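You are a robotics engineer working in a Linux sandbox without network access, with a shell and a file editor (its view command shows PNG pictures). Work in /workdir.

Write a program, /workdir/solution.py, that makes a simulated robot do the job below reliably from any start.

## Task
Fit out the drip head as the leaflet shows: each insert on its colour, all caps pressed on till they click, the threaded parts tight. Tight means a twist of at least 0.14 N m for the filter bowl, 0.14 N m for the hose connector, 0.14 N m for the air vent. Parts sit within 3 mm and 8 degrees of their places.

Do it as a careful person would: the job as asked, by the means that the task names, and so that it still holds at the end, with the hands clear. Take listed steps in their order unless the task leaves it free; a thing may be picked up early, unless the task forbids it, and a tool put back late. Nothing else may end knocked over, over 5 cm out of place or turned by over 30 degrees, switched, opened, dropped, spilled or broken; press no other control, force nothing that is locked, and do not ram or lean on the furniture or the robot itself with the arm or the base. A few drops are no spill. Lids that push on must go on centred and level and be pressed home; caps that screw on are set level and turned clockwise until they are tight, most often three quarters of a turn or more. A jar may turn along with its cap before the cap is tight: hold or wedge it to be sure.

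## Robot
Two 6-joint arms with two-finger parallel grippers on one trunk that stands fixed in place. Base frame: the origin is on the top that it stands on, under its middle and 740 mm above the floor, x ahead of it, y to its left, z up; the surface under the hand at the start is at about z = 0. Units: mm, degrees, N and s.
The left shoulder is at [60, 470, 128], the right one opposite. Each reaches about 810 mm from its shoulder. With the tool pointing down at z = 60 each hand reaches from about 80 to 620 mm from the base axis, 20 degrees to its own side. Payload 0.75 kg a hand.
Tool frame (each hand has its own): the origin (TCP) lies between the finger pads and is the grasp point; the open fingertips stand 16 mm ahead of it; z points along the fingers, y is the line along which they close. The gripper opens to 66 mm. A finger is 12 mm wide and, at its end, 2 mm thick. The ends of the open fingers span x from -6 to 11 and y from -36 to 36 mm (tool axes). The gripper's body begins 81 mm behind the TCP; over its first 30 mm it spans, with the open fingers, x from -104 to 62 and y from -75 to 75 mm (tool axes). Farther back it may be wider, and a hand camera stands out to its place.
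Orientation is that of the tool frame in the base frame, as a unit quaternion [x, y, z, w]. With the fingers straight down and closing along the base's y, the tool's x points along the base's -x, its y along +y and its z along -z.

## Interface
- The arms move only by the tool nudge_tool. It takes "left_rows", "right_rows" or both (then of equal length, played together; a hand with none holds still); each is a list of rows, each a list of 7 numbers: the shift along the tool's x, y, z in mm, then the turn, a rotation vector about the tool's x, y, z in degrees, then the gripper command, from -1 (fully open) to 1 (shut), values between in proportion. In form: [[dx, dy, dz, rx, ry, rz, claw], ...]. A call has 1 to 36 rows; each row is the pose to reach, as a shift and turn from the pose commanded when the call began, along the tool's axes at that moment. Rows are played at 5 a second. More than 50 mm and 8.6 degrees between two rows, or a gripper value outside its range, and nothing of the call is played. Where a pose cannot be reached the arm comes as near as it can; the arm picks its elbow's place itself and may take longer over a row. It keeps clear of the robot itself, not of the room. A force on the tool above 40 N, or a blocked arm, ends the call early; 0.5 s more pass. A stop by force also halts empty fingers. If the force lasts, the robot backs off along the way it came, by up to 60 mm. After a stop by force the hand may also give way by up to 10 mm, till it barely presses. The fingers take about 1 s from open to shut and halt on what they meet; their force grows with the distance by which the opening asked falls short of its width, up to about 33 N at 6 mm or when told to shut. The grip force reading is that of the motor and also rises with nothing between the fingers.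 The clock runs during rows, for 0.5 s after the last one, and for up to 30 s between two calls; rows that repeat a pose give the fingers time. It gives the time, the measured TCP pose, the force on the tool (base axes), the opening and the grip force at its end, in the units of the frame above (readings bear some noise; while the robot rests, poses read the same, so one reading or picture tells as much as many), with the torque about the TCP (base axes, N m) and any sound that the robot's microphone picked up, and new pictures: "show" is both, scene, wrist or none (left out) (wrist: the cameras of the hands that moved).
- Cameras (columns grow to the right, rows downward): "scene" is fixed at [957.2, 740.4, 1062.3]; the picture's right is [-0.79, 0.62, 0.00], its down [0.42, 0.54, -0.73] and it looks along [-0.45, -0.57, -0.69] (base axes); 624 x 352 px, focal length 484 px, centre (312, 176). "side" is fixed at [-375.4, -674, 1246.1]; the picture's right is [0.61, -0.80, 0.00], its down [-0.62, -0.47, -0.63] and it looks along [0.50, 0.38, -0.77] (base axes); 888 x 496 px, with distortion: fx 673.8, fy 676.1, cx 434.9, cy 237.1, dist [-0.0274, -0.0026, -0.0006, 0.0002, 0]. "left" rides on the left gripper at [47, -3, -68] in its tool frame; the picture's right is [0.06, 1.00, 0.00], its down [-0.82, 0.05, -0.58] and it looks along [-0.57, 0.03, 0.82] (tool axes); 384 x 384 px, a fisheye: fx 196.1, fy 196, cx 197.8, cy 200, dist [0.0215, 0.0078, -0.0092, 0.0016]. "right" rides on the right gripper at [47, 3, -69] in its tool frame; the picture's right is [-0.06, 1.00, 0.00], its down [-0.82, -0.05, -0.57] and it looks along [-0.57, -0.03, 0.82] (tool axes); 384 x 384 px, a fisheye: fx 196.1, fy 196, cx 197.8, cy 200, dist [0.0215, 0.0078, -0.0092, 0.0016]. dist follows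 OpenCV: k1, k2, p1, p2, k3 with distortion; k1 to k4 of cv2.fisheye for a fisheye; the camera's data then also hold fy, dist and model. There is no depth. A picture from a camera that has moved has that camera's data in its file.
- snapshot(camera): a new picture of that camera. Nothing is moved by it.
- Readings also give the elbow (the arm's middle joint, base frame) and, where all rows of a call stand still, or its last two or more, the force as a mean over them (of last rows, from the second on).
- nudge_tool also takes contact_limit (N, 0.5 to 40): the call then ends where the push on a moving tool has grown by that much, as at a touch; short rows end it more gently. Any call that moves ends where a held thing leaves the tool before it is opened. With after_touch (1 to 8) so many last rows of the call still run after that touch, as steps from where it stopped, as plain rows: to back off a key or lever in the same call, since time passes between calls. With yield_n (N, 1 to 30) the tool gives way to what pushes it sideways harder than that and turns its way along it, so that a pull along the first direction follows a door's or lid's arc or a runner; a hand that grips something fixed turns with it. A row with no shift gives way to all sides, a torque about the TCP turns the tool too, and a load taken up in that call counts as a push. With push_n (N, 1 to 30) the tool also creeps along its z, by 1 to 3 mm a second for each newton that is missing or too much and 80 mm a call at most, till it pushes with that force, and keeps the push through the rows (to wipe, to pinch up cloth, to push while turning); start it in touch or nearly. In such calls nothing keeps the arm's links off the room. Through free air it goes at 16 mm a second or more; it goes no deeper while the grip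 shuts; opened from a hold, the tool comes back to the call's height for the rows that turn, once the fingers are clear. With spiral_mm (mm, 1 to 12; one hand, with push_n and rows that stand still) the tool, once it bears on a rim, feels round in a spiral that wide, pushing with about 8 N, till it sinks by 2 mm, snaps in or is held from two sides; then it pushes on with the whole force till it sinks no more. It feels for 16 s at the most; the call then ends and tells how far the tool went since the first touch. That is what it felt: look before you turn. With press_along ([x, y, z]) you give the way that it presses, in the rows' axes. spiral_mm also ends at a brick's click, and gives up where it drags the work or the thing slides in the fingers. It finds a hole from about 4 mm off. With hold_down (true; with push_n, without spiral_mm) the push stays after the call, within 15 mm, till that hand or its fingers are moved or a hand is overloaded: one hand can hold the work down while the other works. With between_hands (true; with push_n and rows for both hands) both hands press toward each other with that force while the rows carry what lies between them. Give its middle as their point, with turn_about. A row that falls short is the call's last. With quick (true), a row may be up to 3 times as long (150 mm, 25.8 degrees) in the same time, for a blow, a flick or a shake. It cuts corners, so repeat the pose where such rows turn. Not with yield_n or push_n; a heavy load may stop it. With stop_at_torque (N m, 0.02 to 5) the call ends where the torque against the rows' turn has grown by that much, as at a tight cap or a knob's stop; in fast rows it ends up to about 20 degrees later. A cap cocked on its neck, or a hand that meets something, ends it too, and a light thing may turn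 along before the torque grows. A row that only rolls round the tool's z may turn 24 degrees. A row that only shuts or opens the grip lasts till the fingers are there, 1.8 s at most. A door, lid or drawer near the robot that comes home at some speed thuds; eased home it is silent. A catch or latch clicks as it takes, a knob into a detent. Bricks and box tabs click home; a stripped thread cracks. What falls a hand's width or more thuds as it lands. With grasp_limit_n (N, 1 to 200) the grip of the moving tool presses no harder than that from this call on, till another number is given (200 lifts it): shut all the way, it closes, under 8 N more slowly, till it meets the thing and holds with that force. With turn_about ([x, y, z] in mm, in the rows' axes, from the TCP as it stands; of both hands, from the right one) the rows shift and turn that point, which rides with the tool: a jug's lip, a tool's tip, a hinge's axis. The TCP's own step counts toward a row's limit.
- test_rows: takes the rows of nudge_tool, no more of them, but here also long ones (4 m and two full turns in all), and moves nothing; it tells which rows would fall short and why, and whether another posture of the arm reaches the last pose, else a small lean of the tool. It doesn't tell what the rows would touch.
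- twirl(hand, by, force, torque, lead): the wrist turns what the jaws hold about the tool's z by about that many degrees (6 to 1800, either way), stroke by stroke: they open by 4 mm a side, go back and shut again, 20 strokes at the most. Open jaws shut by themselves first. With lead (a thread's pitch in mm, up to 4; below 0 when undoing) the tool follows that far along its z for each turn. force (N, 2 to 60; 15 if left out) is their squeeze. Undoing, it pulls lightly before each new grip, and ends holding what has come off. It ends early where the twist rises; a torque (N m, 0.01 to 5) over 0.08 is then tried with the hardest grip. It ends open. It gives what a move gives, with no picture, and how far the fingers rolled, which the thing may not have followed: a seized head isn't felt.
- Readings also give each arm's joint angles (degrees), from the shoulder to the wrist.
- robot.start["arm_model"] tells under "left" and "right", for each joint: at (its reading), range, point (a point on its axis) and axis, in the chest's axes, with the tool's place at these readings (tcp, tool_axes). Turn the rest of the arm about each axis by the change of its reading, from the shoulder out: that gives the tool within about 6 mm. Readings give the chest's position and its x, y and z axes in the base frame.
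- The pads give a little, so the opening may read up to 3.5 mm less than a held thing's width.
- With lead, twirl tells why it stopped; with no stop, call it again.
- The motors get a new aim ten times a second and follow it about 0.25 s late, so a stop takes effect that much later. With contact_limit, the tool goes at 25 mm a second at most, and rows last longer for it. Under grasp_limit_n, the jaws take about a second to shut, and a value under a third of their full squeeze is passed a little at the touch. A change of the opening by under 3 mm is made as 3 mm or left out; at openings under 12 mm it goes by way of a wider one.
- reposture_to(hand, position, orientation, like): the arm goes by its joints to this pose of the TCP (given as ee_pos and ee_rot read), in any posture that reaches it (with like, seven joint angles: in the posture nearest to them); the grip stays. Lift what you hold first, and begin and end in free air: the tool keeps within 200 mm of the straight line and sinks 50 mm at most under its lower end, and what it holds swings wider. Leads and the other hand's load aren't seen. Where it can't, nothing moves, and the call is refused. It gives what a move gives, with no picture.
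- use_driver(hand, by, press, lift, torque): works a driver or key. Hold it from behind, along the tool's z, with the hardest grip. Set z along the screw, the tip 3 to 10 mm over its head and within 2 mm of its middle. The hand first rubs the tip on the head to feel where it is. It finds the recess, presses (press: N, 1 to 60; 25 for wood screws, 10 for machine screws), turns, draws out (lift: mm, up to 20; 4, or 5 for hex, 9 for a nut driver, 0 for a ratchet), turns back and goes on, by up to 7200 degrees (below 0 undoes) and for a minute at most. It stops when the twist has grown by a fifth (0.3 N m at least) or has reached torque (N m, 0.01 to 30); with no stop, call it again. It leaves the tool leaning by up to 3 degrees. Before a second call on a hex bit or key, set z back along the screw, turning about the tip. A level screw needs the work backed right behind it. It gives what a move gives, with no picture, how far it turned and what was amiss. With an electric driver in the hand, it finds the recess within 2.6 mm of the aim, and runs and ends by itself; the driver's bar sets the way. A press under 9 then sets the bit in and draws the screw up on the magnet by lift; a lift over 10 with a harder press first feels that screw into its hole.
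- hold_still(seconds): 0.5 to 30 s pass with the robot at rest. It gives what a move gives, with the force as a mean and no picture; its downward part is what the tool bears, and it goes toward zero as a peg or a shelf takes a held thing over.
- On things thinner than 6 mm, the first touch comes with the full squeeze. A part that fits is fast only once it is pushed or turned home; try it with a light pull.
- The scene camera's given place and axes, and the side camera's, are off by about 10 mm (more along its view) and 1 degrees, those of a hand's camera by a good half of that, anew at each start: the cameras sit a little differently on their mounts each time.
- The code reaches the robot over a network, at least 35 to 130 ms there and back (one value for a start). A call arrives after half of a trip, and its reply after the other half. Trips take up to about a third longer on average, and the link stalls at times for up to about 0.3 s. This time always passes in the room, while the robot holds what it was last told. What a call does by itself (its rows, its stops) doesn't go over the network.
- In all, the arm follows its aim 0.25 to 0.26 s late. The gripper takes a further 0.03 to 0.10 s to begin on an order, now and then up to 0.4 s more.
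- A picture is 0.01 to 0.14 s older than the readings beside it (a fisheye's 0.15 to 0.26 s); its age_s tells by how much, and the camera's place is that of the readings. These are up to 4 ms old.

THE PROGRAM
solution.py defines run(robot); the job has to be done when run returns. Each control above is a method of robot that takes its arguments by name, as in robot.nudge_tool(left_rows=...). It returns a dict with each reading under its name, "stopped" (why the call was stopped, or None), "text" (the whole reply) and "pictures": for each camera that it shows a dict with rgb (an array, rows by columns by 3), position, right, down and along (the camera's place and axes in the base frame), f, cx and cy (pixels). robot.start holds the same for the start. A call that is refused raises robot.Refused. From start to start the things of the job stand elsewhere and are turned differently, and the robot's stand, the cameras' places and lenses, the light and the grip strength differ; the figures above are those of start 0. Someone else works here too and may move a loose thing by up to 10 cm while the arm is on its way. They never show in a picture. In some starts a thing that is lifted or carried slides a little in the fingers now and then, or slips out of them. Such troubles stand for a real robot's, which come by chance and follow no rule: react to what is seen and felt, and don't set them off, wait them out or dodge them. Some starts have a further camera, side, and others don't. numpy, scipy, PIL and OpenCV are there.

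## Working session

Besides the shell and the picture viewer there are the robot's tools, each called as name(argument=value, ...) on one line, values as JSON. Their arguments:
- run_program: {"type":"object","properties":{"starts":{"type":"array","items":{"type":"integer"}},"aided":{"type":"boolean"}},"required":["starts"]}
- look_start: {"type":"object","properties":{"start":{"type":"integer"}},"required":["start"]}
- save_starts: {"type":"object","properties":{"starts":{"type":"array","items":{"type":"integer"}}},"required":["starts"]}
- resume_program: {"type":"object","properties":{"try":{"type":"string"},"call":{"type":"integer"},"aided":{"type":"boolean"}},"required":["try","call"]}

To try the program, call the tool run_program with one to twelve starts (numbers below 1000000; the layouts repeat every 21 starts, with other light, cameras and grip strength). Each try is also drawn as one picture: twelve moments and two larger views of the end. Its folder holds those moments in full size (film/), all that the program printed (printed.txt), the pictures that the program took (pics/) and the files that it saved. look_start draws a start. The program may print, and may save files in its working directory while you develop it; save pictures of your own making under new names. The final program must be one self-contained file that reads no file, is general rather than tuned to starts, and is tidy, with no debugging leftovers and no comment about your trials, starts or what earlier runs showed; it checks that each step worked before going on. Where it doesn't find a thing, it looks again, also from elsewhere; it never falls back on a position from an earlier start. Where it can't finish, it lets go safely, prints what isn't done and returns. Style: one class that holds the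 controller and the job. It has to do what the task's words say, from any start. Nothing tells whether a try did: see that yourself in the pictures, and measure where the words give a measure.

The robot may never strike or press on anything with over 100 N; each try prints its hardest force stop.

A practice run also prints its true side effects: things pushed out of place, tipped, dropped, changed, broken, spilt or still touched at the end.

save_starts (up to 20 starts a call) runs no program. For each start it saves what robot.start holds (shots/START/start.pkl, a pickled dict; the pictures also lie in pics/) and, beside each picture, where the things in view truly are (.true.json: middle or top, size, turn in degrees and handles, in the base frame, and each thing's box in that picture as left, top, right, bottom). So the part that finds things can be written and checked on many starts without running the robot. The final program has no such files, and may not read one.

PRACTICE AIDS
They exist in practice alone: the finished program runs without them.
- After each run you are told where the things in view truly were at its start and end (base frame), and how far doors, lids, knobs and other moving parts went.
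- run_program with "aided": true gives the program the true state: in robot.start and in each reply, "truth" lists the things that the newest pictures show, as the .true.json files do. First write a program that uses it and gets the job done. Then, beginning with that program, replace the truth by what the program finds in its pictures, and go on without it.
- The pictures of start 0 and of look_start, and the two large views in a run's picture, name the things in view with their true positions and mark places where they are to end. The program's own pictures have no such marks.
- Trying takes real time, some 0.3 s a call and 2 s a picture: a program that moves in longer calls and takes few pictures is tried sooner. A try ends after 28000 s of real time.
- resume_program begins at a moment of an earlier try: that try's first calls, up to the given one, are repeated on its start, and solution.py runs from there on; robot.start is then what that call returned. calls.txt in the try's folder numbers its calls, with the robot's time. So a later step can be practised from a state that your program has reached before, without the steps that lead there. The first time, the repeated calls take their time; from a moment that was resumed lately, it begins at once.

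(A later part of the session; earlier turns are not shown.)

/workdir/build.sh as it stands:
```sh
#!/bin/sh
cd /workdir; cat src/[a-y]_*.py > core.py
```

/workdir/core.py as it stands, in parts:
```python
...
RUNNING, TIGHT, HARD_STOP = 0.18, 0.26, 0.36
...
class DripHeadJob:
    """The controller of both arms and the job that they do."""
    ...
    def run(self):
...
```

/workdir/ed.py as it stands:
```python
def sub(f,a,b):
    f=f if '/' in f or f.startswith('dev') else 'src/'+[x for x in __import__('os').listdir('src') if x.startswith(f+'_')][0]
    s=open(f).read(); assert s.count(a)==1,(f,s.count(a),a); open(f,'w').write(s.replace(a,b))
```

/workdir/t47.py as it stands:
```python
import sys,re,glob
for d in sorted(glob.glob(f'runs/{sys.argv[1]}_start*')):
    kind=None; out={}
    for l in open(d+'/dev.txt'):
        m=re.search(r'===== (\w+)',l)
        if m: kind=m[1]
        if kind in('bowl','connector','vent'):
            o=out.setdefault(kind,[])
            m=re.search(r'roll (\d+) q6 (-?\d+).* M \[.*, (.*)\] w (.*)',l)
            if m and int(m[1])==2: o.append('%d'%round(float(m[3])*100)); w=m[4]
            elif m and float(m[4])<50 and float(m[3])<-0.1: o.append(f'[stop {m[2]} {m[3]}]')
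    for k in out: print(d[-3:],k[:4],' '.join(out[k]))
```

View /workdir/runs/026_start309/film.png

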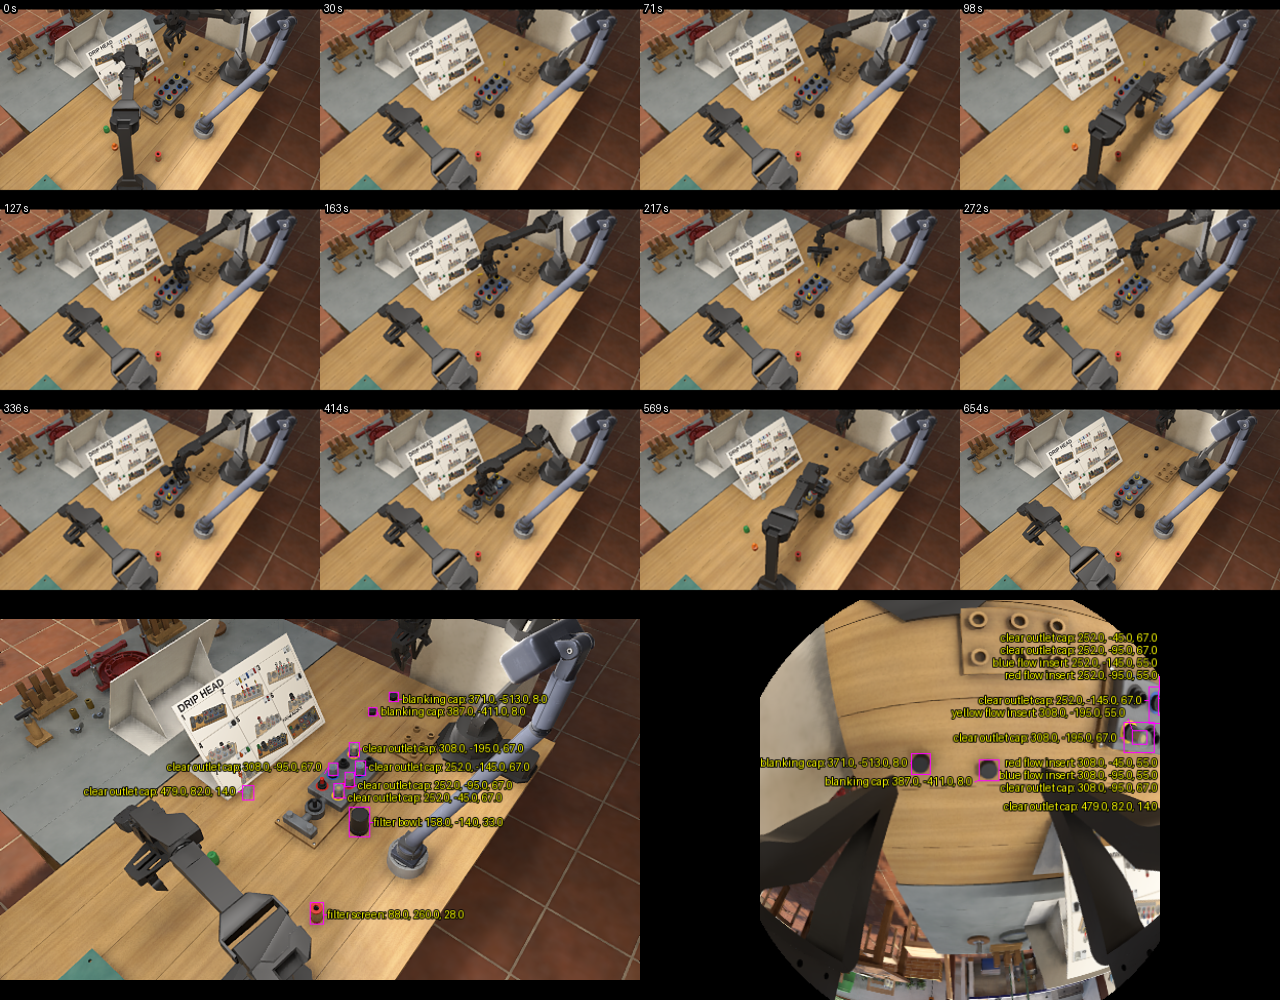

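```bash
cd /workdir && python3 t47.py 026 | cut -c1-900 | grep "312\|305\|317"; awk -F'[][ ]' '$2>=393' runs/026_start312/dev.txt | grep -v "every row\|admitted\|roll 2 " | cut -c1-170 | head -70
```

```text
305 bowl [stop -67 -0.25] 28 27 27 30 31 30 28 60
305 conn 17 15 17 20 25 21 23 29 28 32 33 44 49
305 vent [stop -54 -0.27] 26 29 28 35 41 40
312 bowl [stop -58 -0.22] 20 28 27 32 28 29 44 48
312 conn 20 27 20 25 21 17 17 12 10 10 19 12 19 24 34 22 34 24 36 26 26 28 28 26 20 36 40 46
312 vent [stop -55 -0.32] 24 27 23 33 34 30 25 26 29 15 25 30 33 27 31 33 20 24 24 18 18 21 36 41 35 34 35 20 24 25 17 33 34 24 36 32 34 24 20 24 23 23 36 30 33 31 27 26 22 23 28 28 37 35 32 29 25 25 21 18 22 29 32 31 25 37 25 23 27 21 25 25 27 35 33 29 25 25 21 24 [stop -156 -0.26] 25 28 34 29 39 28 33 27 28 18 24 31 27 29 41 33 21 33 22 21 23 25 30 33 30 33 30 27 23 25 22 25 30 32 30 28 32 27 24 21 20 33 31 31 36 30 21 30 23 27 28 25 36 34 42 32 24 30 20 22 19 28 32 32 36 37 26 20 19 21 25 21 36 32 30 36 25 31 19 22 [stop -157 -0.32] 24 26 32 35 26 30 24 22 16 24 27 24 27 30 35 32 26 24 23 20 28 36 34 37 40
317 bowl [stop -68 -0.26] 29 35 31 34 31 43 63
317 conn [stop -68 -0.22] 29 30 23 30 25 41 40
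317 vent [stop -60 -0.26] 21 30 28 32 37 44
[393 t748]   released []
[393 t748] checkpoint 393 
[393 t748] ===== vent (34, 208.7)
[393 t748] plan vent [430.54  84.15  17.76] tip 0 left slant 0 cost 0.1 direct
[394 t751]   locate True [430.81  85.4   -0.4 ] moved [ 0.01 -0.2  -0.4 ]
[395 t753]   locate True [431.09  85.32   0.26] moved [ 0.28 -0.08  0.66]
[396 t754]   desc z 27.8 err [-0.77  0.31  0.58] tilt 0.3 F [2.7, -1.8, 6.1] M [0.19, 0.33, 0.04]
[398 t757]   hold [-0.38  0.06 38.85] [ 0. -0.] d [-0.08  0.06 -0.34] (52, 0.69) w 25.8
[399 t764]   head None [0. 0. 0. 0. 0. 0.]
[399 t764]   hold [-0.24  0.11 38.86] [ 0. -0.] d [0.14 0.06 0.02] (49, 0.64) w 25.8
[400 t765]   desc z 55.0 err [-0.77  0.51  0.98] tilt 0.0 F [0.9, 0.9, 4.7] M [0.11, 0.16, -0.06]
[401 t766]   desc z 44.9 err [ 0.26 -0.15  1.91] tilt 0.1 F [4.6, -7.5, 14.5] M [0.4, 0.24, 0.08]
[402 t774]   roll 325 q6 165 z 43.0 F [0.4, -2.2, 6.8] M [0.16, 0.39, 0.08] w 25.8
[407 t781]   desc z 69.9 err [0.27 0.   0.69] tilt 0.2 F [1.6, -2.0, 5.8] M [0.39, 0.15, -0.02]
[410 t790]   roll 325 q6 165 z 39.8 F [1.3, -1.8, 4.6] M [-0.09, -0.34, 0.08] w 25.8
[415 t797]   desc z 64.8 err [-0.09 -0.4  -1.66] tilt 0.2 F [-1.4, 1.9, 4.4] M [0.33, 0.19, -0.05]
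[418 t807]   roll 325 q6 165 z 35.9 F [-2.8, 2.6, -0.2] M [-0.36, -0.42, 0.04] w 25.8
[423 t814]   desc z 64.6 err [0.37 0.23 0.56] tilt 0.1 F [3.3, -1.5, 5.9] M [0.22, 0.33, 0.02]
[426 t822]    ! {'stopped': 'stopped in row 16 (left hand): the torque grew by the amount asked; the commanded pose is now the measured one'}
[426 t822]   roll 136 q6 -55 z 36.7 F [-0.6, 1.8, -0.5] M [-0.15, -0.27, -0.32] w 25.8
[431 t827]   desc z 65.4 err [0.51 0.75 1.36] tilt 0.2 F [2.4, -1.3, 5.0] M [0.17, 0.34, 0.03]
[457 t860]   desc z 65.3 err [-0.94 -0.77  1.26] tilt 0.1 F [2.1, -1.7, 7.1] M [0.3, 0.25, -0.03]
[483 t894]   desc z 64.3 err [1.7  0.74 0.29] tilt 0.2 F [1.2, -3.0, 6.5] M [0.31, 0.15, -0.05]
[509 t927]   desc z 64.6 err [-0.12  0.23  0.58] tilt 0.2 F [0.6, -1.9, 6.5] M [0.35, 0.18, -0.04]
[535 t961]   desc z 64.7 err [-1.06  0.84  0.74] tilt 0.1 F [1.9, -2.3, 6.8] M [0.27, 0.27, -0.03]
[538 t963]    ! {'stopped': 'stopped in row 3 (left hand): the torque grew by the amount asked; the commanded pose is now the measured one'}
[538 t963]   roll 32 q6 -156 z 36.4 F [-1.0, 2.5, -2.5] M [-0.22, -0.3, -0.26] w 25.8
[543 t968]   desc z 65.2 err [0.08 1.55 1.15] tilt 0.2 F [0.2, -2.2, 6.3] M [0.33, 0.16, -0.05]
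[569 t1001]   desc z 64.2 err [ 0.49 -0.81  0.19] tilt 0.3 F [1.5, -2.3, 6.1] M [0.2, 0.3, 0.02]
[595 t1034]   desc z 65.5 err [ 0.27 -1.18  1.48] tilt 0.2 F [2.0, -2.0, 5.8] M [0.18, 0.32, 0.03]
[621 t1068]   desc z 65.2 err [ 0.11 -0.77  1.17] tilt 0.3 F [1.4, -1.8, 6.0] M [0.27, 0.23, 0.02]
[647 t1101]   desc z 65.1 err [-0.54  1.33  1.14] tilt 0.1 F [1.1, -2.0, 6.1] M [0.16, 0.27, 0.1]
[650 t1104]    ! {'stopped': 'stopped in row 2 (left hand): the torque grew by the amount asked; the commanded pose is now the measured one'}
[650 t1104]   roll 150 q6 -157 z 36.4 F [-2.0, 1.9, -1.0] M [-0.19, -0.31, -0.32] w 25.8
[655 t1108]   desc z 64.2 err [-1.35  0.23  0.16] tilt 0.0 F [1.8, -2.0, 6.3] M [0.36, 0.19, -0.03]
[681 t1142]   desc z 64.7 err [-0.52  0.65  0.72] tilt 0.1 F [1.4, -1.4, 6.0] M [0.21, 0.33, 0.02]
[690 t1153]   released []
[690 t1153] checkpoint 690 
[691 t1157] END 18
```

```bash
cd /workdir && for r in 019 022 023 024 025 026; do python3 t47.py $r; done > tmp/torq.txt; python3 - <<'E'
import re,numpy as np
for l in open('/workdir/tmp/torq.txt'):
    t=re.sub(r'\[stop[^\]]*\]','',l).split(); v=np.array([int(x) for x in t[2:] if re.fullmatch(r'-?\d+',x)])
    if len(v)>22: print(t[0],t[1],len(v),[int(np.median(v[i:i+10])) for i in range(0,len(v)-5,10)])
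E
wc -l tmp/torq.txt
```

```text
225 conn 48 [5, 5, 27, 27, 24]
225 vent 31 [28, 26, 25]
239 conn 53 [5, 11, 2, 2, 22]
265 vent 48 [6, 5, 8, 5, 30]
289 conn 31 [3, 2, 30]
289 vent 24 [2, -1]
312 conn 28 [18, 24, 28]
312 vent 185 [26, 26, 29, 28, 26, 28, 26, 25, 28, 28, 28, 27, 30, 29, 27, 27, 25, 26]
169 tmp/torq.txt
```

```bash
cd /workdir && cp -r src src_bak_026 && python3 - <<'E'
from ed import sub
sub('a','RUNNING, TIGHT, HARD_STOP = 0.18, 0.26, 0.36','RUNNING, TIGHT, HARD_STOP = 0.18, 0.23, 0.36')
sub('g','return len(torques) > 12 and np.median(torques[-12:]) > TIGHT','return len(torques) > 20 and np.median(torques[-20:]) > TIGHT')
E
./build.sh; python3 - <<'E'
import ast,re,collections
src=open('/workdir/core.py').read(); tree=ast.parse(src)
words=collections.Counter(re.findall(r'[A-Za-z_]\w*',src))
defs=set()
for n in ast.walk(tree):
    if isinstance(n,(ast.FunctionDef,ast.ClassDef)): defs.add(n.name)
for n in tree.body:
    if isinstance(n,ast.Assign):
        for t in n.targets:
            for m in ast.walk(t):
                if isinstance(m,ast.Name): defs.add(m.id)
print('unused top-level/defs:',[d for d in defs if words[d]<2])
for f in ast.walk(tree):
    if isinstance(f,ast.FunctionDef):
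        st={m.id for m in ast.walk(f) if isinstance(m,ast.Name) and isinstance(m.ctx,ast.Store)}|{a.arg for a in f.args.args}
        ld={m.id for m in ast.walk(f) if isinstance(m,ast.Name) and isinstance(m.ctx,ast.Load)}
        u=st-ld-{'_','self'}
        if u: print(f.name,u)
attrs=collections.Counter(m.attr for m in ast.walk(tree) if isinstance(m,ast.Attribute) and isinstance(m.ctx,ast.Load))
print('attrs never read:',{m.attr for m in ast.walk(tree) if isinstance(m,ast.Attribute) and isinstance(m.ctx,ast.Store)}-set(attrs))
kw={k.arg for m in ast.walk(tree) if isinstance(m,ast.Call) and getattr(m.func,'id','')=='Record' for k in m.keywords if k.arg}
print('record fields never read:',kw-set(attrs))
print('longest line',max(map(len,src.splitlines())), 'prints',src.count('print('), 'open(',src.count('open('))
E
cat src/b_math.py
```

```text
unused top-level/defs: ['DripHeadJob', '__init__']
head_masks {'mask'}
attrs never read: set()
record fields never read: {'moved'}
longest line 137 prints 2 open( 0
def turn(rotvec):
    """Rotation matrix of a rotation vector in degrees."""
    return Rotation.from_rotvec(rotvec, degrees=True).as_matrix()


def rotvec(matrix):
    return Rotation.from_matrix(matrix).as_rotvec(degrees=True)


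def pose(position=(0, 0, 0), axes=np.eye(3)):
    position, axes = np.asarray(position, float), np.asarray(axes, float)
    out = np.zeros(np.broadcast_shapes(position.shape[:-1], axes.shape[:-2]) + (4, 4))
    out[..., :3, :3], out[..., :3, 3], out[..., 3, 3] = axes, position, 1
    return out


def step(vector):
    """The pose that a shift and a rotation vector, six numbers in all, stand for."""
    vector = np.asarray(vector, float)
    return pose(vector[..., :3], turn(vector[..., 3:]))


def unstep(matrix):
    return np.concatenate([matrix[..., :3, 3], rotvec(matrix[..., :3, :3])], -1)


def shifted(matrix, shift):
    return pose(matrix[..., :3, 3] + shift, matrix[..., :3, :3])


def carry(matrix, points):
    return np.asarray(points, float) @ matrix[:3, :3].T + matrix[:3, 3]


def unit(vectors):
    return vectors / (np.linalg.norm(vectors, axis=-1, keepdims=True) + 1e-9)


def angle_between(a, b):
    return np.degrees(np.arccos(np.clip(np.sum(unit(a) * unit(b), -1), -1, 1)))


def axis_turn(axis, degrees):
    """Rotation matrices about y (axis 1) or z (axis 2)."""
    c, s = np.cos(np.radians(degrees)), np.sin(np.radians(degrees))
    i, j = (axis + 1) % 3, (axis + 2) % 3
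    out = np.zeros(np.shape(degrees) + (3, 3))
    out[..., axis, axis], out[..., i, i], out[..., j, j], out[..., j, i], out[..., i, j] = 1, c, c, s, -s
    return out


def forward(hand, joints):
    """Tool poses at these joint angles."""
    position, axes = SHOULDER[hand], np.eye(3)
    for k, axis in enumerate((2, 1, 1, 2, 1, 2)):
        axes = axes @ axis_turn(axis, joints[..., k])
        position = position + axes @ LINKS[k]
    return pose(position, axes)


def tool_rates(hand, joints, point=(0, 0, 0)):
    """How far a point of the tool moves for a degree of each joint."""
    places = forward(hand, joints + np.vstack([np.zeros(6), 0.01 * np.eye(6)]))[:, :3] @ (*point, 1)
    return (places[1:] - places[0]) / 0.01


def inverse(hand, tool):
    """Elbow-up joint angles for these tool poses; out of reach, the arm comes out straight."""
    axes = tool[..., :3, :3]
    wrist = tool[..., :3, 3] - LINKS[5, 2] * axes[..., 2] - SHOULDER[hand]
    upper, fore, crank = np.linalg.norm(LINKS[1]), LINKS[2, 2], np.arctan2(LINKS[1, 0], LINKS[1, 2])
    bend = np.arccos(np.clip((np.sum(wrist ** 2, -1) - upper ** 2 - fore ** 2) / (2 * upper * fore), -1, 1))
    lean = (np.arctan2(np.hypot(wrist[..., 0], wrist[..., 1]), wrist[..., 2])
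            - np.arctan2(fore * np.sin(bend), upper + fore * np.cos(bend)))
    waist = np.arctan2(wrist[..., 1], wrist[..., 0])
    rest = np.swapaxes(axis_turn(2, np.degrees(waist)) @ axis_turn(1, np.degrees(lean + bend)), -1, -2) @ axes
    return np.degrees(np.stack([waist, lean - crank, bend + crank, np.arctan2(rest[..., 1, 2], rest[..., 0, 2]),
                                np.arccos(np.clip(rest[..., 2, 2], -1, 1)),
                                np.arctan2(rest[..., 2, 1], -rest[..., 2, 0])], -1))


def slack(joints):
    """How far each joint sags from its aim under the arm's weight, and the half width of its friction play."""
    sag = np.sin(np.radians(np.cumsum(joints[[1, 2, 4]]) + (11.2, 0, 0))) @ JOINT_SAG
    return sag, JOINT_PLAY + PLAY_PER_SAG * np.abs(sag)


def joint_margin(hand, tool):
    """Degrees to the nearest joint limit, or to where the elbow leans too far out to the robot's side."""
    joints = inverse(hand, tool)
    lean = LINKS[1, 2] * np.prod(np.sin(np.radians(joints[..., :2])), -1) * np.sign(SHOULDER[hand][1])
    return np.minimum(np.minimum(joints - JOINT_LOW, JOINT_HIGH - joints).min(-1), (ELBOW_ROOM - lean) / 3)


def stretch(hand, tool):
    """By how many degrees the elbow is straighter than is good: its friction then reads as a large force on the tool."""
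    return np.maximum(ELBOW_BENT - inverse(hand, tool)[..., 2], 0)


def hand_axes(heading, pitch=0.0):
    """Tool axes with the camera looking toward the heading, and the fingers pitched that way from straight down."""
    return axis_turn(2, heading) @ axis_turn(1, 180 - np.asarray(pitch, float))


def level_axes(direction):
    """Axes with z up and x across this direction."""
    return axis_turn(2, np.degrees(np.arctan2(direction[1], direction[0])) + 90)


def bearing(hand, point):
    return np.degrees(np.arctan2(point[1] - SHOULDER[hand][1], point[0] - SHOULDER[hand][0]))


def project(lens, points):
    """Pixels of points given in the frame of a fisheye camera."""
    off_axis = np.hypot(points[..., 0], points[..., 1]) + 1e-9
    theta = np.arctan2(off_axis, points[..., 2])
    scale = theta * np.polyval([*lens["dist"][::-1], 1], theta ** 2) / off_axis
    return points[..., :2] * scale[..., None] * (lens["f"], lens["fy"]) + (lens["cx"], lens["cy"])


def unproject(lens, pixels):
    flat = (np.asarray(pixels, float) - (lens["cx"], lens["cy"])) / (lens["f"], lens["fy"])
    bent = np.linalg.norm(flat, axis=-1, keepdims=True) + 1e-9
    theta = bent
    for _ in range(4):
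        theta = bent / np.polyval([*lens["dist"][::-1], 1], theta ** 2)
    return np.concatenate([flat / bent * np.sin(theta), np.cos(theta)], -1)


def sample(image, pixels):
    """Bilinear values of an image; zero outside it."""
    flat = np.asarray(pixels, np.float32).reshape(-1, 2)
    padded = np.pad(flat, ((0, 1024 - len(flat) % 1024), (0, 0))).reshape(-1, 1024, 2)
    values = cv2.remap(image, padded, None, cv2.INTER_LINEAR).reshape(-1, *image.shape[2:])
    return values[:len(flat)].reshape(pixels.shape[:-1] + image.shape[2:])


def tints(image, glare):
    """Masks of the colours that matter, in a picture balanced on the table's wood; glare bleaches yellow."""
    logs = np.log(image + 8)
    warm, golden, light = logs[..., 0] - logs[..., 1], logs[..., 1] - logs[..., 2], image[..., 1]
    excess = golden - np.interp(light, (60, 170, 210, 250), (0.58, 0.51, 0.45, 0.36))
    sallow = cv2.GaussianBlur(golden - warm, (0, 0), 1)
    sallow -= np.maximum(cv2.medianBlur(np.clip(sallow * 250, 0, 255).astype(np.uint8), 71) / 250, 0.26)
    ruddy = warm > np.maximum(0.22 + 0.4 * golden, 0.4)
    found = {"red": ruddy & (golden < warm - 0.1),
             "orange": ruddy & (golden >= warm - 0.1),
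             "yellow": (warm > -0.1) & (warm < 0.42) & (excess > -0.05) & (sallow > np.interp(light, (70, 200), (0.3, 0.1))),
             "green": (warm < -0.12) & (golden > 0.22),
             "blue": (golden < -0.08) & (warm < 0.1)}
    found["yellow"] |= (golden > 1.25) & (warm > 0) & (warm < 0.56)
    bleached = glare & (image[..., 2] > 1.15 * cv2.medianBlur(np.clip(image[..., 2], 0, 255).astype(np.uint8), 71))
    found["yellow"] |= bleached & grown(found["yellow"] & grown(bleached, 3), 14)
    found["blue"] |= grown(found["blue"], 2) & (excess < -0.25) & (warm < 0.22)
    plain = ~np.any(list(found.values()), 0)
    found["grey"] = plain & ((excess < -0.16) | (light < 50))
    found["wood"] = plain & ~found["grey"]
    return found


def cast(eye, rays, cylinders, boxes=()):
    """Distance, index (-1 for none) and whether it is an end face, of the first solid that each ray meets."""
    solids = np.array([c[:5] for c in cylinders], float)
    rays = np.where(np.abs(rays) < 1e-9, 1e-9, rays)
    offset = eye[:2] - solids[:, :2]
    a, b = np.sum(rays[:, :2] ** 2, 1)[:, None], rays[:, :2] @ offset.T
    root = b * b - a * (np.sum(offset ** 2, 1) - solids[:, 2] ** 2)
    wall_in, wall_out = ((-b + s * np.sqrt(np.maximum(root, 0))) / a for s in (-1, 1))
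    low, high = ((solids[:, k] - eye[2]) / rays[:, 2:] for k in (3, 4))
    enter = np.maximum(wall_in, np.minimum(low, high))
    met = (root > 0) & (enter > 0) & (enter < np.minimum(wall_out, np.maximum(low, high)))
    distances, ends = [np.where(met, enter, np.inf)], [enter > wall_in]
    for corners in boxes:
        planes = (np.array(corners)[:, None] - eye) / rays
        enter = planes.min(0).max(1, keepdims=True)
        distances.append(np.where((enter > 0) & (enter < planes.max(0).min(1, keepdims=True)), enter, np.inf))
        ends.append(planes.min(0)[:, 2:] == enter)
    distances, rows = np.hstack(distances), np.arange(len(rays))
    first = distances.argmin(1)
    nearest = distances[rows, first]
    return nearest, np.where(np.isfinite(nearest), first, -1), np.hstack(ends)[rows, first] | np.isinf(nearest)


def edge_points(eye, cylinders, boxes=(), spacing=2.5):
    """Points, tangents and owners' indices along the rims and the sides of solids as seen from the eye."""
    groups = []
    for k, (x, y, radius, z0, z1, _) in enumerate(cylinders):
        around = np.linspace(0, 2 * np.pi, max(20, int(6.3 * radius / spacing)), endpoint=False)
        spokes = np.c_[np.cos(around), np.sin(around), 0 * around]
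        groups += [(radius * spokes + (x, y, z), np.cross(UP, spokes), k) for z in ((z0, z1) if z1 - z0 > 2 else (z1,))]
        graze = np.arccos(min(1, radius / np.hypot(eye[0] - x, eye[1] - y)))
        heights = np.arange(z0 + spacing / 2, z1 - 1, spacing)[:, None] * UP
        for side in np.arctan2(eye[1] - y, eye[0] - x) + np.array([-graze, graze]):
            groups.append((heights + (x + radius * np.cos(side), y + radius * np.sin(side), 0), 0 * heights + UP, k))
    for k, corners in enumerate(boxes):
        rounding = 2.0
        inner = np.array(corners) + [[rounding], [-rounding]]
        for along, side, level in np.ndindex(2, 2, 2):
            run = np.arange(inner[0, along] + 2, inner[1, along] - 2, 1.8 * spacing)
            points, tangents = np.zeros((2, len(run), 3))
            points[:, along], points[:, 1 - along], points[:, 2] = run, inner[side, 1 - along], inner[level, 2]
            tangents[:, along] = 1
            out = unit(np.cross(points - eye, tangents))
            out *= np.sign(out[:, 1 - along] * (side - 0.5) + out[:, 2] * (level - 0.5))[:, None]
            groups.append((points + rounding * out, tangents, len(cylinders) + k))
    return (np.vstack([g[0] for g in groups]), np.vstack([g[1] for g in groups]),
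            np.concatenate([np.full(len(g[0]), g[2]) for g in groups]))


def image_normals(lens, body, points, tangents):
    """Pixels of a body's edge points, and the unit normals of its edges there; the body's pose is in the camera's frame."""
    pixels = project(lens, carry(body, points))
    along = unit(project(lens, carry(body, points + 0.1 * tangents)) - pixels)
    return pixels, along[:, ::-1] * (-1, 1)


def find_steps(image, pixels, normals, contrasts, reach):
    """Offsets along the normals, and weights, of the nearby colour steps most like the expected contrasts."""
    offsets = np.arange(-reach - 1.5, reach + 1.6, 0.5)
    size = np.linalg.norm(contrasts, axis=1)
    profiles = np.sum(sample(image, pixels[:, None] + offsets[:, None] * normals[:, None]) * unit(contrasts)[:, None], 2)
    slopes, offsets = profiles[:, 4:] - profiles[:, :-4], offsets[2:-2]
    best = (slopes * np.exp(-0.5 * (offsets / reach) ** 2))[:, 1:-1].argmax(1) + 1
    before, peak, after = (slopes[np.arange(len(best)), best + k] for k in (-1, 0, 1))
    found = (peak >= before) & (peak >= after) & (peak > np.maximum(0.2 * size, 5))
    return (offsets[best] + 0.25 * (before - after) / np.minimum(before - 2 * peak + after, -1e-6),
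            found * np.clip(peak / 30, 0, 1))


def track(view, body, edges, spread, reaches, pivot=np.eye(4)):
    """Moves a body (posed in the camera's frame) till its edges lie on those of the picture.

    edges(body, reach) gives points, pixels, normals and contrasts. The spread is how far the first pose may be off, as a
    step in the pivot frame, which is given in the body's.
    """
    prior, moved = np.diag(1 / np.asarray(spread, float) ** 2), np.zeros(6)
    before, after = body @ pivot, np.linalg.inv(pivot)
    information, share, count = np.zeros((6, 6)), 0.0, 0
    for reach in reaches:
        points, pixels, normals, contrasts = edges(before @ step(moved) @ after, reach)
        if len(points) < 8:
            return Record(pose=body, information=np.zeros((6, 6)), share=0.0, count=0, moved=0 * moved)
        offsets, strength = find_steps(view.image, pixels, normals, contrasts, reach)
        goals, points = pixels + offsets[:, None] * normals, carry(after, points)
        for _ in range(3):
            trials = before @ step(moved + np.vstack([np.zeros(6), 0.01 * np.eye(6)]))
            misses = np.array([np.sum((project(view.lens, carry(t, points)) - goals) * normals, 1) for t in trials])
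            slopes = (misses[1:] - misses[0]) / 0.01
            weights = strength / (1 + (misses[0] / (reach / 4)) ** 2) / (reach / 2) ** 2
            information = (slopes * weights) @ slopes.T
            moved = moved - np.linalg.solve(information + prior, slopes @ (weights * misses[0]) + prior @ moved)
        fitting = (strength > 0) & (np.abs(misses[0]) < 0.8)
        share, count = fitting.mean(), int(fitting.sum())
    return Record(pose=before @ step(moved) @ after, information=information, share=share, count=count, moved=moved)


def placed(shape, x=0.0, y=0.0, z=0.0):
    """A part's cylinders with its foot at this point."""
    return [(x, y, radius, z + z0, z + z1, colour) for radius, z0, z1, colour in shape]


def silhouette(view, body, shape):
    """The mask of a part that has this pose in the base frame."""
    mask, around = np.zeros(view.image.shape[:2], bool), np.linspace(0, 2 * np.pi, 16, endpoint=False)
    for radius, *ends, _ in shape:
        rims = np.vstack([np.c_[radius * np.cos(around), radius * np.sin(around), z + 0 * around] for z in ends])
        mask |= shadow(view, carry(body, rims))
    return mask


def shadow(view, points):
    """The mask of the convex body round these points."""
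    corners = cv2.convexHull(pixels_of(view, points).astype(np.float32))[:, 0]
    return cv2.fillConvexPoly(np.zeros(view.image.shape[:2], np.uint8), np.round(corners * 8).astype(np.int32), 1, shift=3) > 0


def grown(mask, pixels):
    return cv2.dilate(mask.astype(np.uint8), cv2.getStructuringElement(cv2.MORPH_ELLIPSE, (2 * pixels + 1,) * 2)) > 0


def resting(kind, spot, floor=0.0, tip=0.0, heading=0.0):
    """The pose of a part with its middle over the spot: upright, or tipped by 90 or 180 degrees toward the heading."""
    shape, axes = SHAPES[kind], axis_turn(2, heading) @ axis_turn(1, tip + DIPS.get(kind, 0) * (tip == 90))
    lowest = min(z * axes[2, 2] - radius * abs(axes[2, 0]) for radius, *ends, _ in shape for z in ends)
    return pose((*(spot[:2] - axes[:2, 2] * balance(shape)), floor - lowest), axes)


def headings(kind, spacing):
    """The ways that a lying part of this kind may point."""
    return range(0, 180 if kind in REVERSIBLE else 360, spacing)


def balance(shape):
    """How far above its foot the middle of a shape's outline lies."""
    return sum(r * (z1 * z1 - z0 * z0) for r, z0, z1, _ in shape) / sum(2 * r * (z1 - z0) for r, z0, z1, _ in shape)


def middle(part):
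    return carry(part.pose, balance(SHAPES[part.kind]) * UP)


def among(part, parts):
    return any(part is other for other in parts)


def displacement(kind, old, new):
    """The least motion that takes a part from one pose to the other."""
    centre = balance(SHAPES[kind]) * UP
    axis = -new[:3, 2] if kind in REVERSIBLE and new[:3, 2] @ old[:3, 2] < 0 else new[:3, 2]
    axes = turn(unit(np.cross(old[:3, 2], axis)) * angle_between(old[:3, 2], axis))
    return pose(carry(new, centre) - axes @ carry(old, centre), axes)


def on_level(view, pixels, height):
    """Where the rays of these pixels meet the level of that height."""
    rays = unproject(view.lens, pixels) @ view.camera[:3, :3].T
    return view.camera[:3, 3] + rays * ((height - view.camera[2, 3]) / np.minimum(rays[..., 2], -1e-3))[..., None]


def pixels_of(view, points):
    return project(view.lens, carry(np.linalg.inv(view.camera), points))


def level_grid(view, height, cell, half):
    """A square grid of points at this height under the camera."""
    grid = np.stack(np.meshgrid(*[np.arange(-half, half) * cell] * 2, [0], indexing="ij"), -1)[:, :, 0]
    return grid + (*view.camera[:2, 3], height)


def best_placement(grid, marks, headings):
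    """The support for, and the pose on the table of, the pattern whose marks (x, y, map) gather most from their maps."""
    cell, best = grid[1, 0, 0] - grid[0, 0, 0], (-np.inf, None)
    for heading in headings:
        axes = axis_turn(2, heading)
        support = sum(np.roll(values, np.round(-axes[:2, :2] @ (x, y) / cell).astype(int), (0, 1)) for x, y, values in marks)
        if support.max() > best[0]:
            best = (support.max(), pose(grid[np.unravel_index(support.argmax(), support.shape)] * (1, 1, 0), axes))
    return best


def box_gap(frame, box, points):
    """How far the points are from a box that stands on the table; negative within it."""
    local = carry(np.linalg.inv(frame), points)
    beyond = np.maximum(np.subtract((*box[0][:2], -999), local), local - box[1])
    return np.linalg.norm(np.maximum(beyond, 0), axis=-1) + np.minimum(beyond.max(-1), 0)


def spun(body, degrees):
    """The pose turned about its own z."""
    return body @ pose(np.zeros(np.shape(degrees) + (3,)), axis_turn(2, degrees))


def hand_points(opening):
    """Points on the outside of a hand, and the room that each needs round it."""
    share = np.linspace(0, 1, 12)[:, None, None] ** 1.5
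    tip, root = (np.array([(x, y, z) for x in np.linspace(*xs, 4) for y in ys])
                 for xs, ys, z in (((-4, 10), (0, 2.5), 15.5), ((-33, 27), (9, 42), -76)))
    finger = ((1 - share) * tip + share * root).reshape(-1, 3) + (0, opening / 2, 0)
    rail = [(x, y, z, 10) for x in (-25, 0, 25) for y in np.linspace(-67, 67, 9) for z in (-90, -110)]
    box = [(x, y, z, 8) for x, z in ((-100, -104), (-85, -111), (-70, -118), (-107, -118)) for y in (-15, 0, 15)]
    rest = np.array(rail + box + [(47, 0, -72, 12), (50, 0, -100, 12), (0, 0, -150, 50), (0, 0, -200, 50)])
    return np.vstack([finger, finger * (1, -1, 1), rest[:, :3]]), np.r_[np.zeros(2 * len(finger)), rest[:, 3]]


def tip_of(body):
    """0 for an upright part, 90 for one that lies, 180 for one on its head."""
    return 90 * int(round(angle_between(body[:3, 2], UP) / 90))


def nominal_hold(kind, slant, height):
    """A part's pose in the tool's frame, when pinched at this height with the fingers at this slant to its axis.

    A thin part that is taken from the side lies out toward the fingers' ends, which have to stay above the table.
    """
    axes = axis_turn(1, slant - 180)
    sine, cosine = np.abs(axes[[0, 2], 2])
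    outward = max(0, 3.5 * sine + 7 * cosine + 1 - GRIPS[kind][1] / 2) * np.sign(axes[2, 0]) if sine > 0.6 else 0
    pinch = (0.5 if kind in THREADED and slant == 0 else PINCH[0], *PINCH[1:])
    return pose(pinch + axes @ (outward, 0, -height), axes)


def pinched(hold):
    """The hold as the closing fingers leave it: the part's axis in the plane midway between them."""
    return pose(hold[:3, 3] * (1, 0, 1), axis_turn(1, np.degrees(np.arctan2(hold[0, 2], hold[2, 2]))))
```

```bash
cd /workdir && grep -n "\.moved" src/*.py dev.py; python3 - <<'E'
from ed import sub
sub('b',', count=0, moved=0 * moved)',', count=0)')
sub('b',', count=count, moved=moved)',', count=count)')
E
cat > final.sh <<'E'
#!/bin/sh
cd /workdir; ./build.sh
{ cat core.py; printf '\n\ndef run(robot):\n    DripHeadJob(robot).run()\n'; } > solution.py
python3 -c "import solution"
E
chmod +x final.sh; ./final.sh; tail -22 solution.py; sed -n 105,116p solution.py; grep -n -B3 "^class " solution.py; grep -n "truth\|pickle\|dev\b" solution.py; md5sum solution.py
```

```text
            for spot in self.free_spots(part, part.pose):
                for heading in range(0, 360, 60 if tip else 360):
                    for move in self.moves_to(part, [way], resting(part.kind, spot, 0, tip, heading)):
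                        return self.set_down(hand, move.body)
        raise self.Setback(f"there is no place to put the {part.kind} part down")

    def run(self):
        try:
            self.get_ready()
            for kind, spot in STEPS:
                self.fit(kind, spot)
        except self.Setback as setback:
            print(f"Stopped: {setback}.")
            print("Not fitted:", ", ".join(kind for kind, _ in STEPS[len(self.fitted):]))
        for hand in HANDS:
            for action in (self.free_hand, self.park):
                with suppress(self.Setback):
                    action(hand)


def run(robot):
    DripHeadJob(robot).run()
BOARD = ((-72, -112, 0), (72, 232, 12))

# The wooden rack that stands loose on the table, in its own frame.
RACK_PLATE = ((-71, -47, 0), (71, 47, 10))
RACK_COLLARS = [(x, y, 11, 10, 23) for x in (-50, 0, 50) for y in (-25, 25)]
def turn(rotvec):
    """Rotation matrix of a rotation vector in degrees."""
    return Rotation.from_rotvec(rotvec, degrees=True).as_matrix()


def rotvec(matrix):
    return Rotation.from_matrix(matrix).as_rotvec(degrees=True)
492-def pinched(hold):
493-    """The hold as the closing fingers leave it: the part's axis in the plane midway between them."""
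494-    return pose(hold[:3, 3] * (1, 0, 1), axis_turn(1, np.degrees(np.arctan2(hold[0, 2], hold[2, 2]))))
495:class DripHeadJob:
8d0e569cf53cd7dc3fdb77df02cfce63  solution.py
```

```bash
cd /workdir && sed -i '1i\\n' src/b_math.py src/c_core.py && ./final.sh && sed -n 108,114p solution.py && grep -n -B4 "^class " solution.py; python3 -m pycodestyle --max-line-length=140 solution.py 2>&1 | head; python3 - <<'E'
L=open('/workdir/solution.py').read().split('\n')
for i,l in enumerate(L):
    if l.startswith(('def ','class ')) and (L[i-1] or L[i-2]): print('spacing',i,l)
    if l.startswith('    def ') and L[i-1] and not L[i-1].strip().startswith(('@','"""','def ')): print('method spacing',i,l)
    if l!=l.rstrip(): print('trailing',i)
print(len(L),'lines')
E
grep -n "#" solution.py | grep -v -- "-----" | cut -c1-150; md5sum solution.py; cp solution.py tmp/final_027.py
```

```text
RACK_PLATE = ((-71, -47, 0), (71, 47, 10))
RACK_COLLARS = [(x, y, 11, 10, 23) for x in (-50, 0, 50) for y in (-25, 25)]


def turn(rotvec):
    """Rotation matrix of a rotation vector in degrees."""
    return Rotation.from_rotvec(rotvec, degrees=True).as_matrix()
495-    """The hold as the closing fingers leave it: the part's axis in the plane midway between them."""
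496-    return pose(hold[:3, 3] * (1, 0, 1), axis_turn(1, np.degrees(np.arctan2(hold[0, 2], hold[2, 2]))))
497-
498-
499:class DripHeadJob:
python3.13: No module named pycodestyle
1658 lines
18:# The arms: shoulder places, link offsets, joint limits kept by the planner, and how the joints give way.
30:# A finger's outline as its hand's camera sees it: (from, to, samples), y counted from the half opening.
39:# Colours as they look once the table's wood has been balanced to WOOD.
46:# The drip head in its own frame: origin on the table under the middle of the outlets, y toward the filter.
57:# The loose parts as stacks of cylinders (radius, from, to, colour), upright on the table.
67:# Where each part is pinched: the height above its foot, and its width there.
73:# By how much the narrow end of a lying part dips.
76:# Angles between the fingers and a part's axis, by how far the part is tipped when it is taken and when it is put down.
80:# The threads' pitch and their length in degrees.
83:# The wrist's torque (N m, its own friction included) as a thread runs free, is tight and ends.
86:# Heights of a part's foot on the head: where it first meets its place, and where it is home.
90:# The leaflet's steps: which part goes where.
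96:# The robot's own bases and its camera post, as cylinders on the table.
101:# The part of each shape that shows a tint, where that is not all of it.
107:# The wooden rack that stands loose on the table, in its own frame.
f151126bfea80bac9342bd2a08abd7e5  solution.py
```

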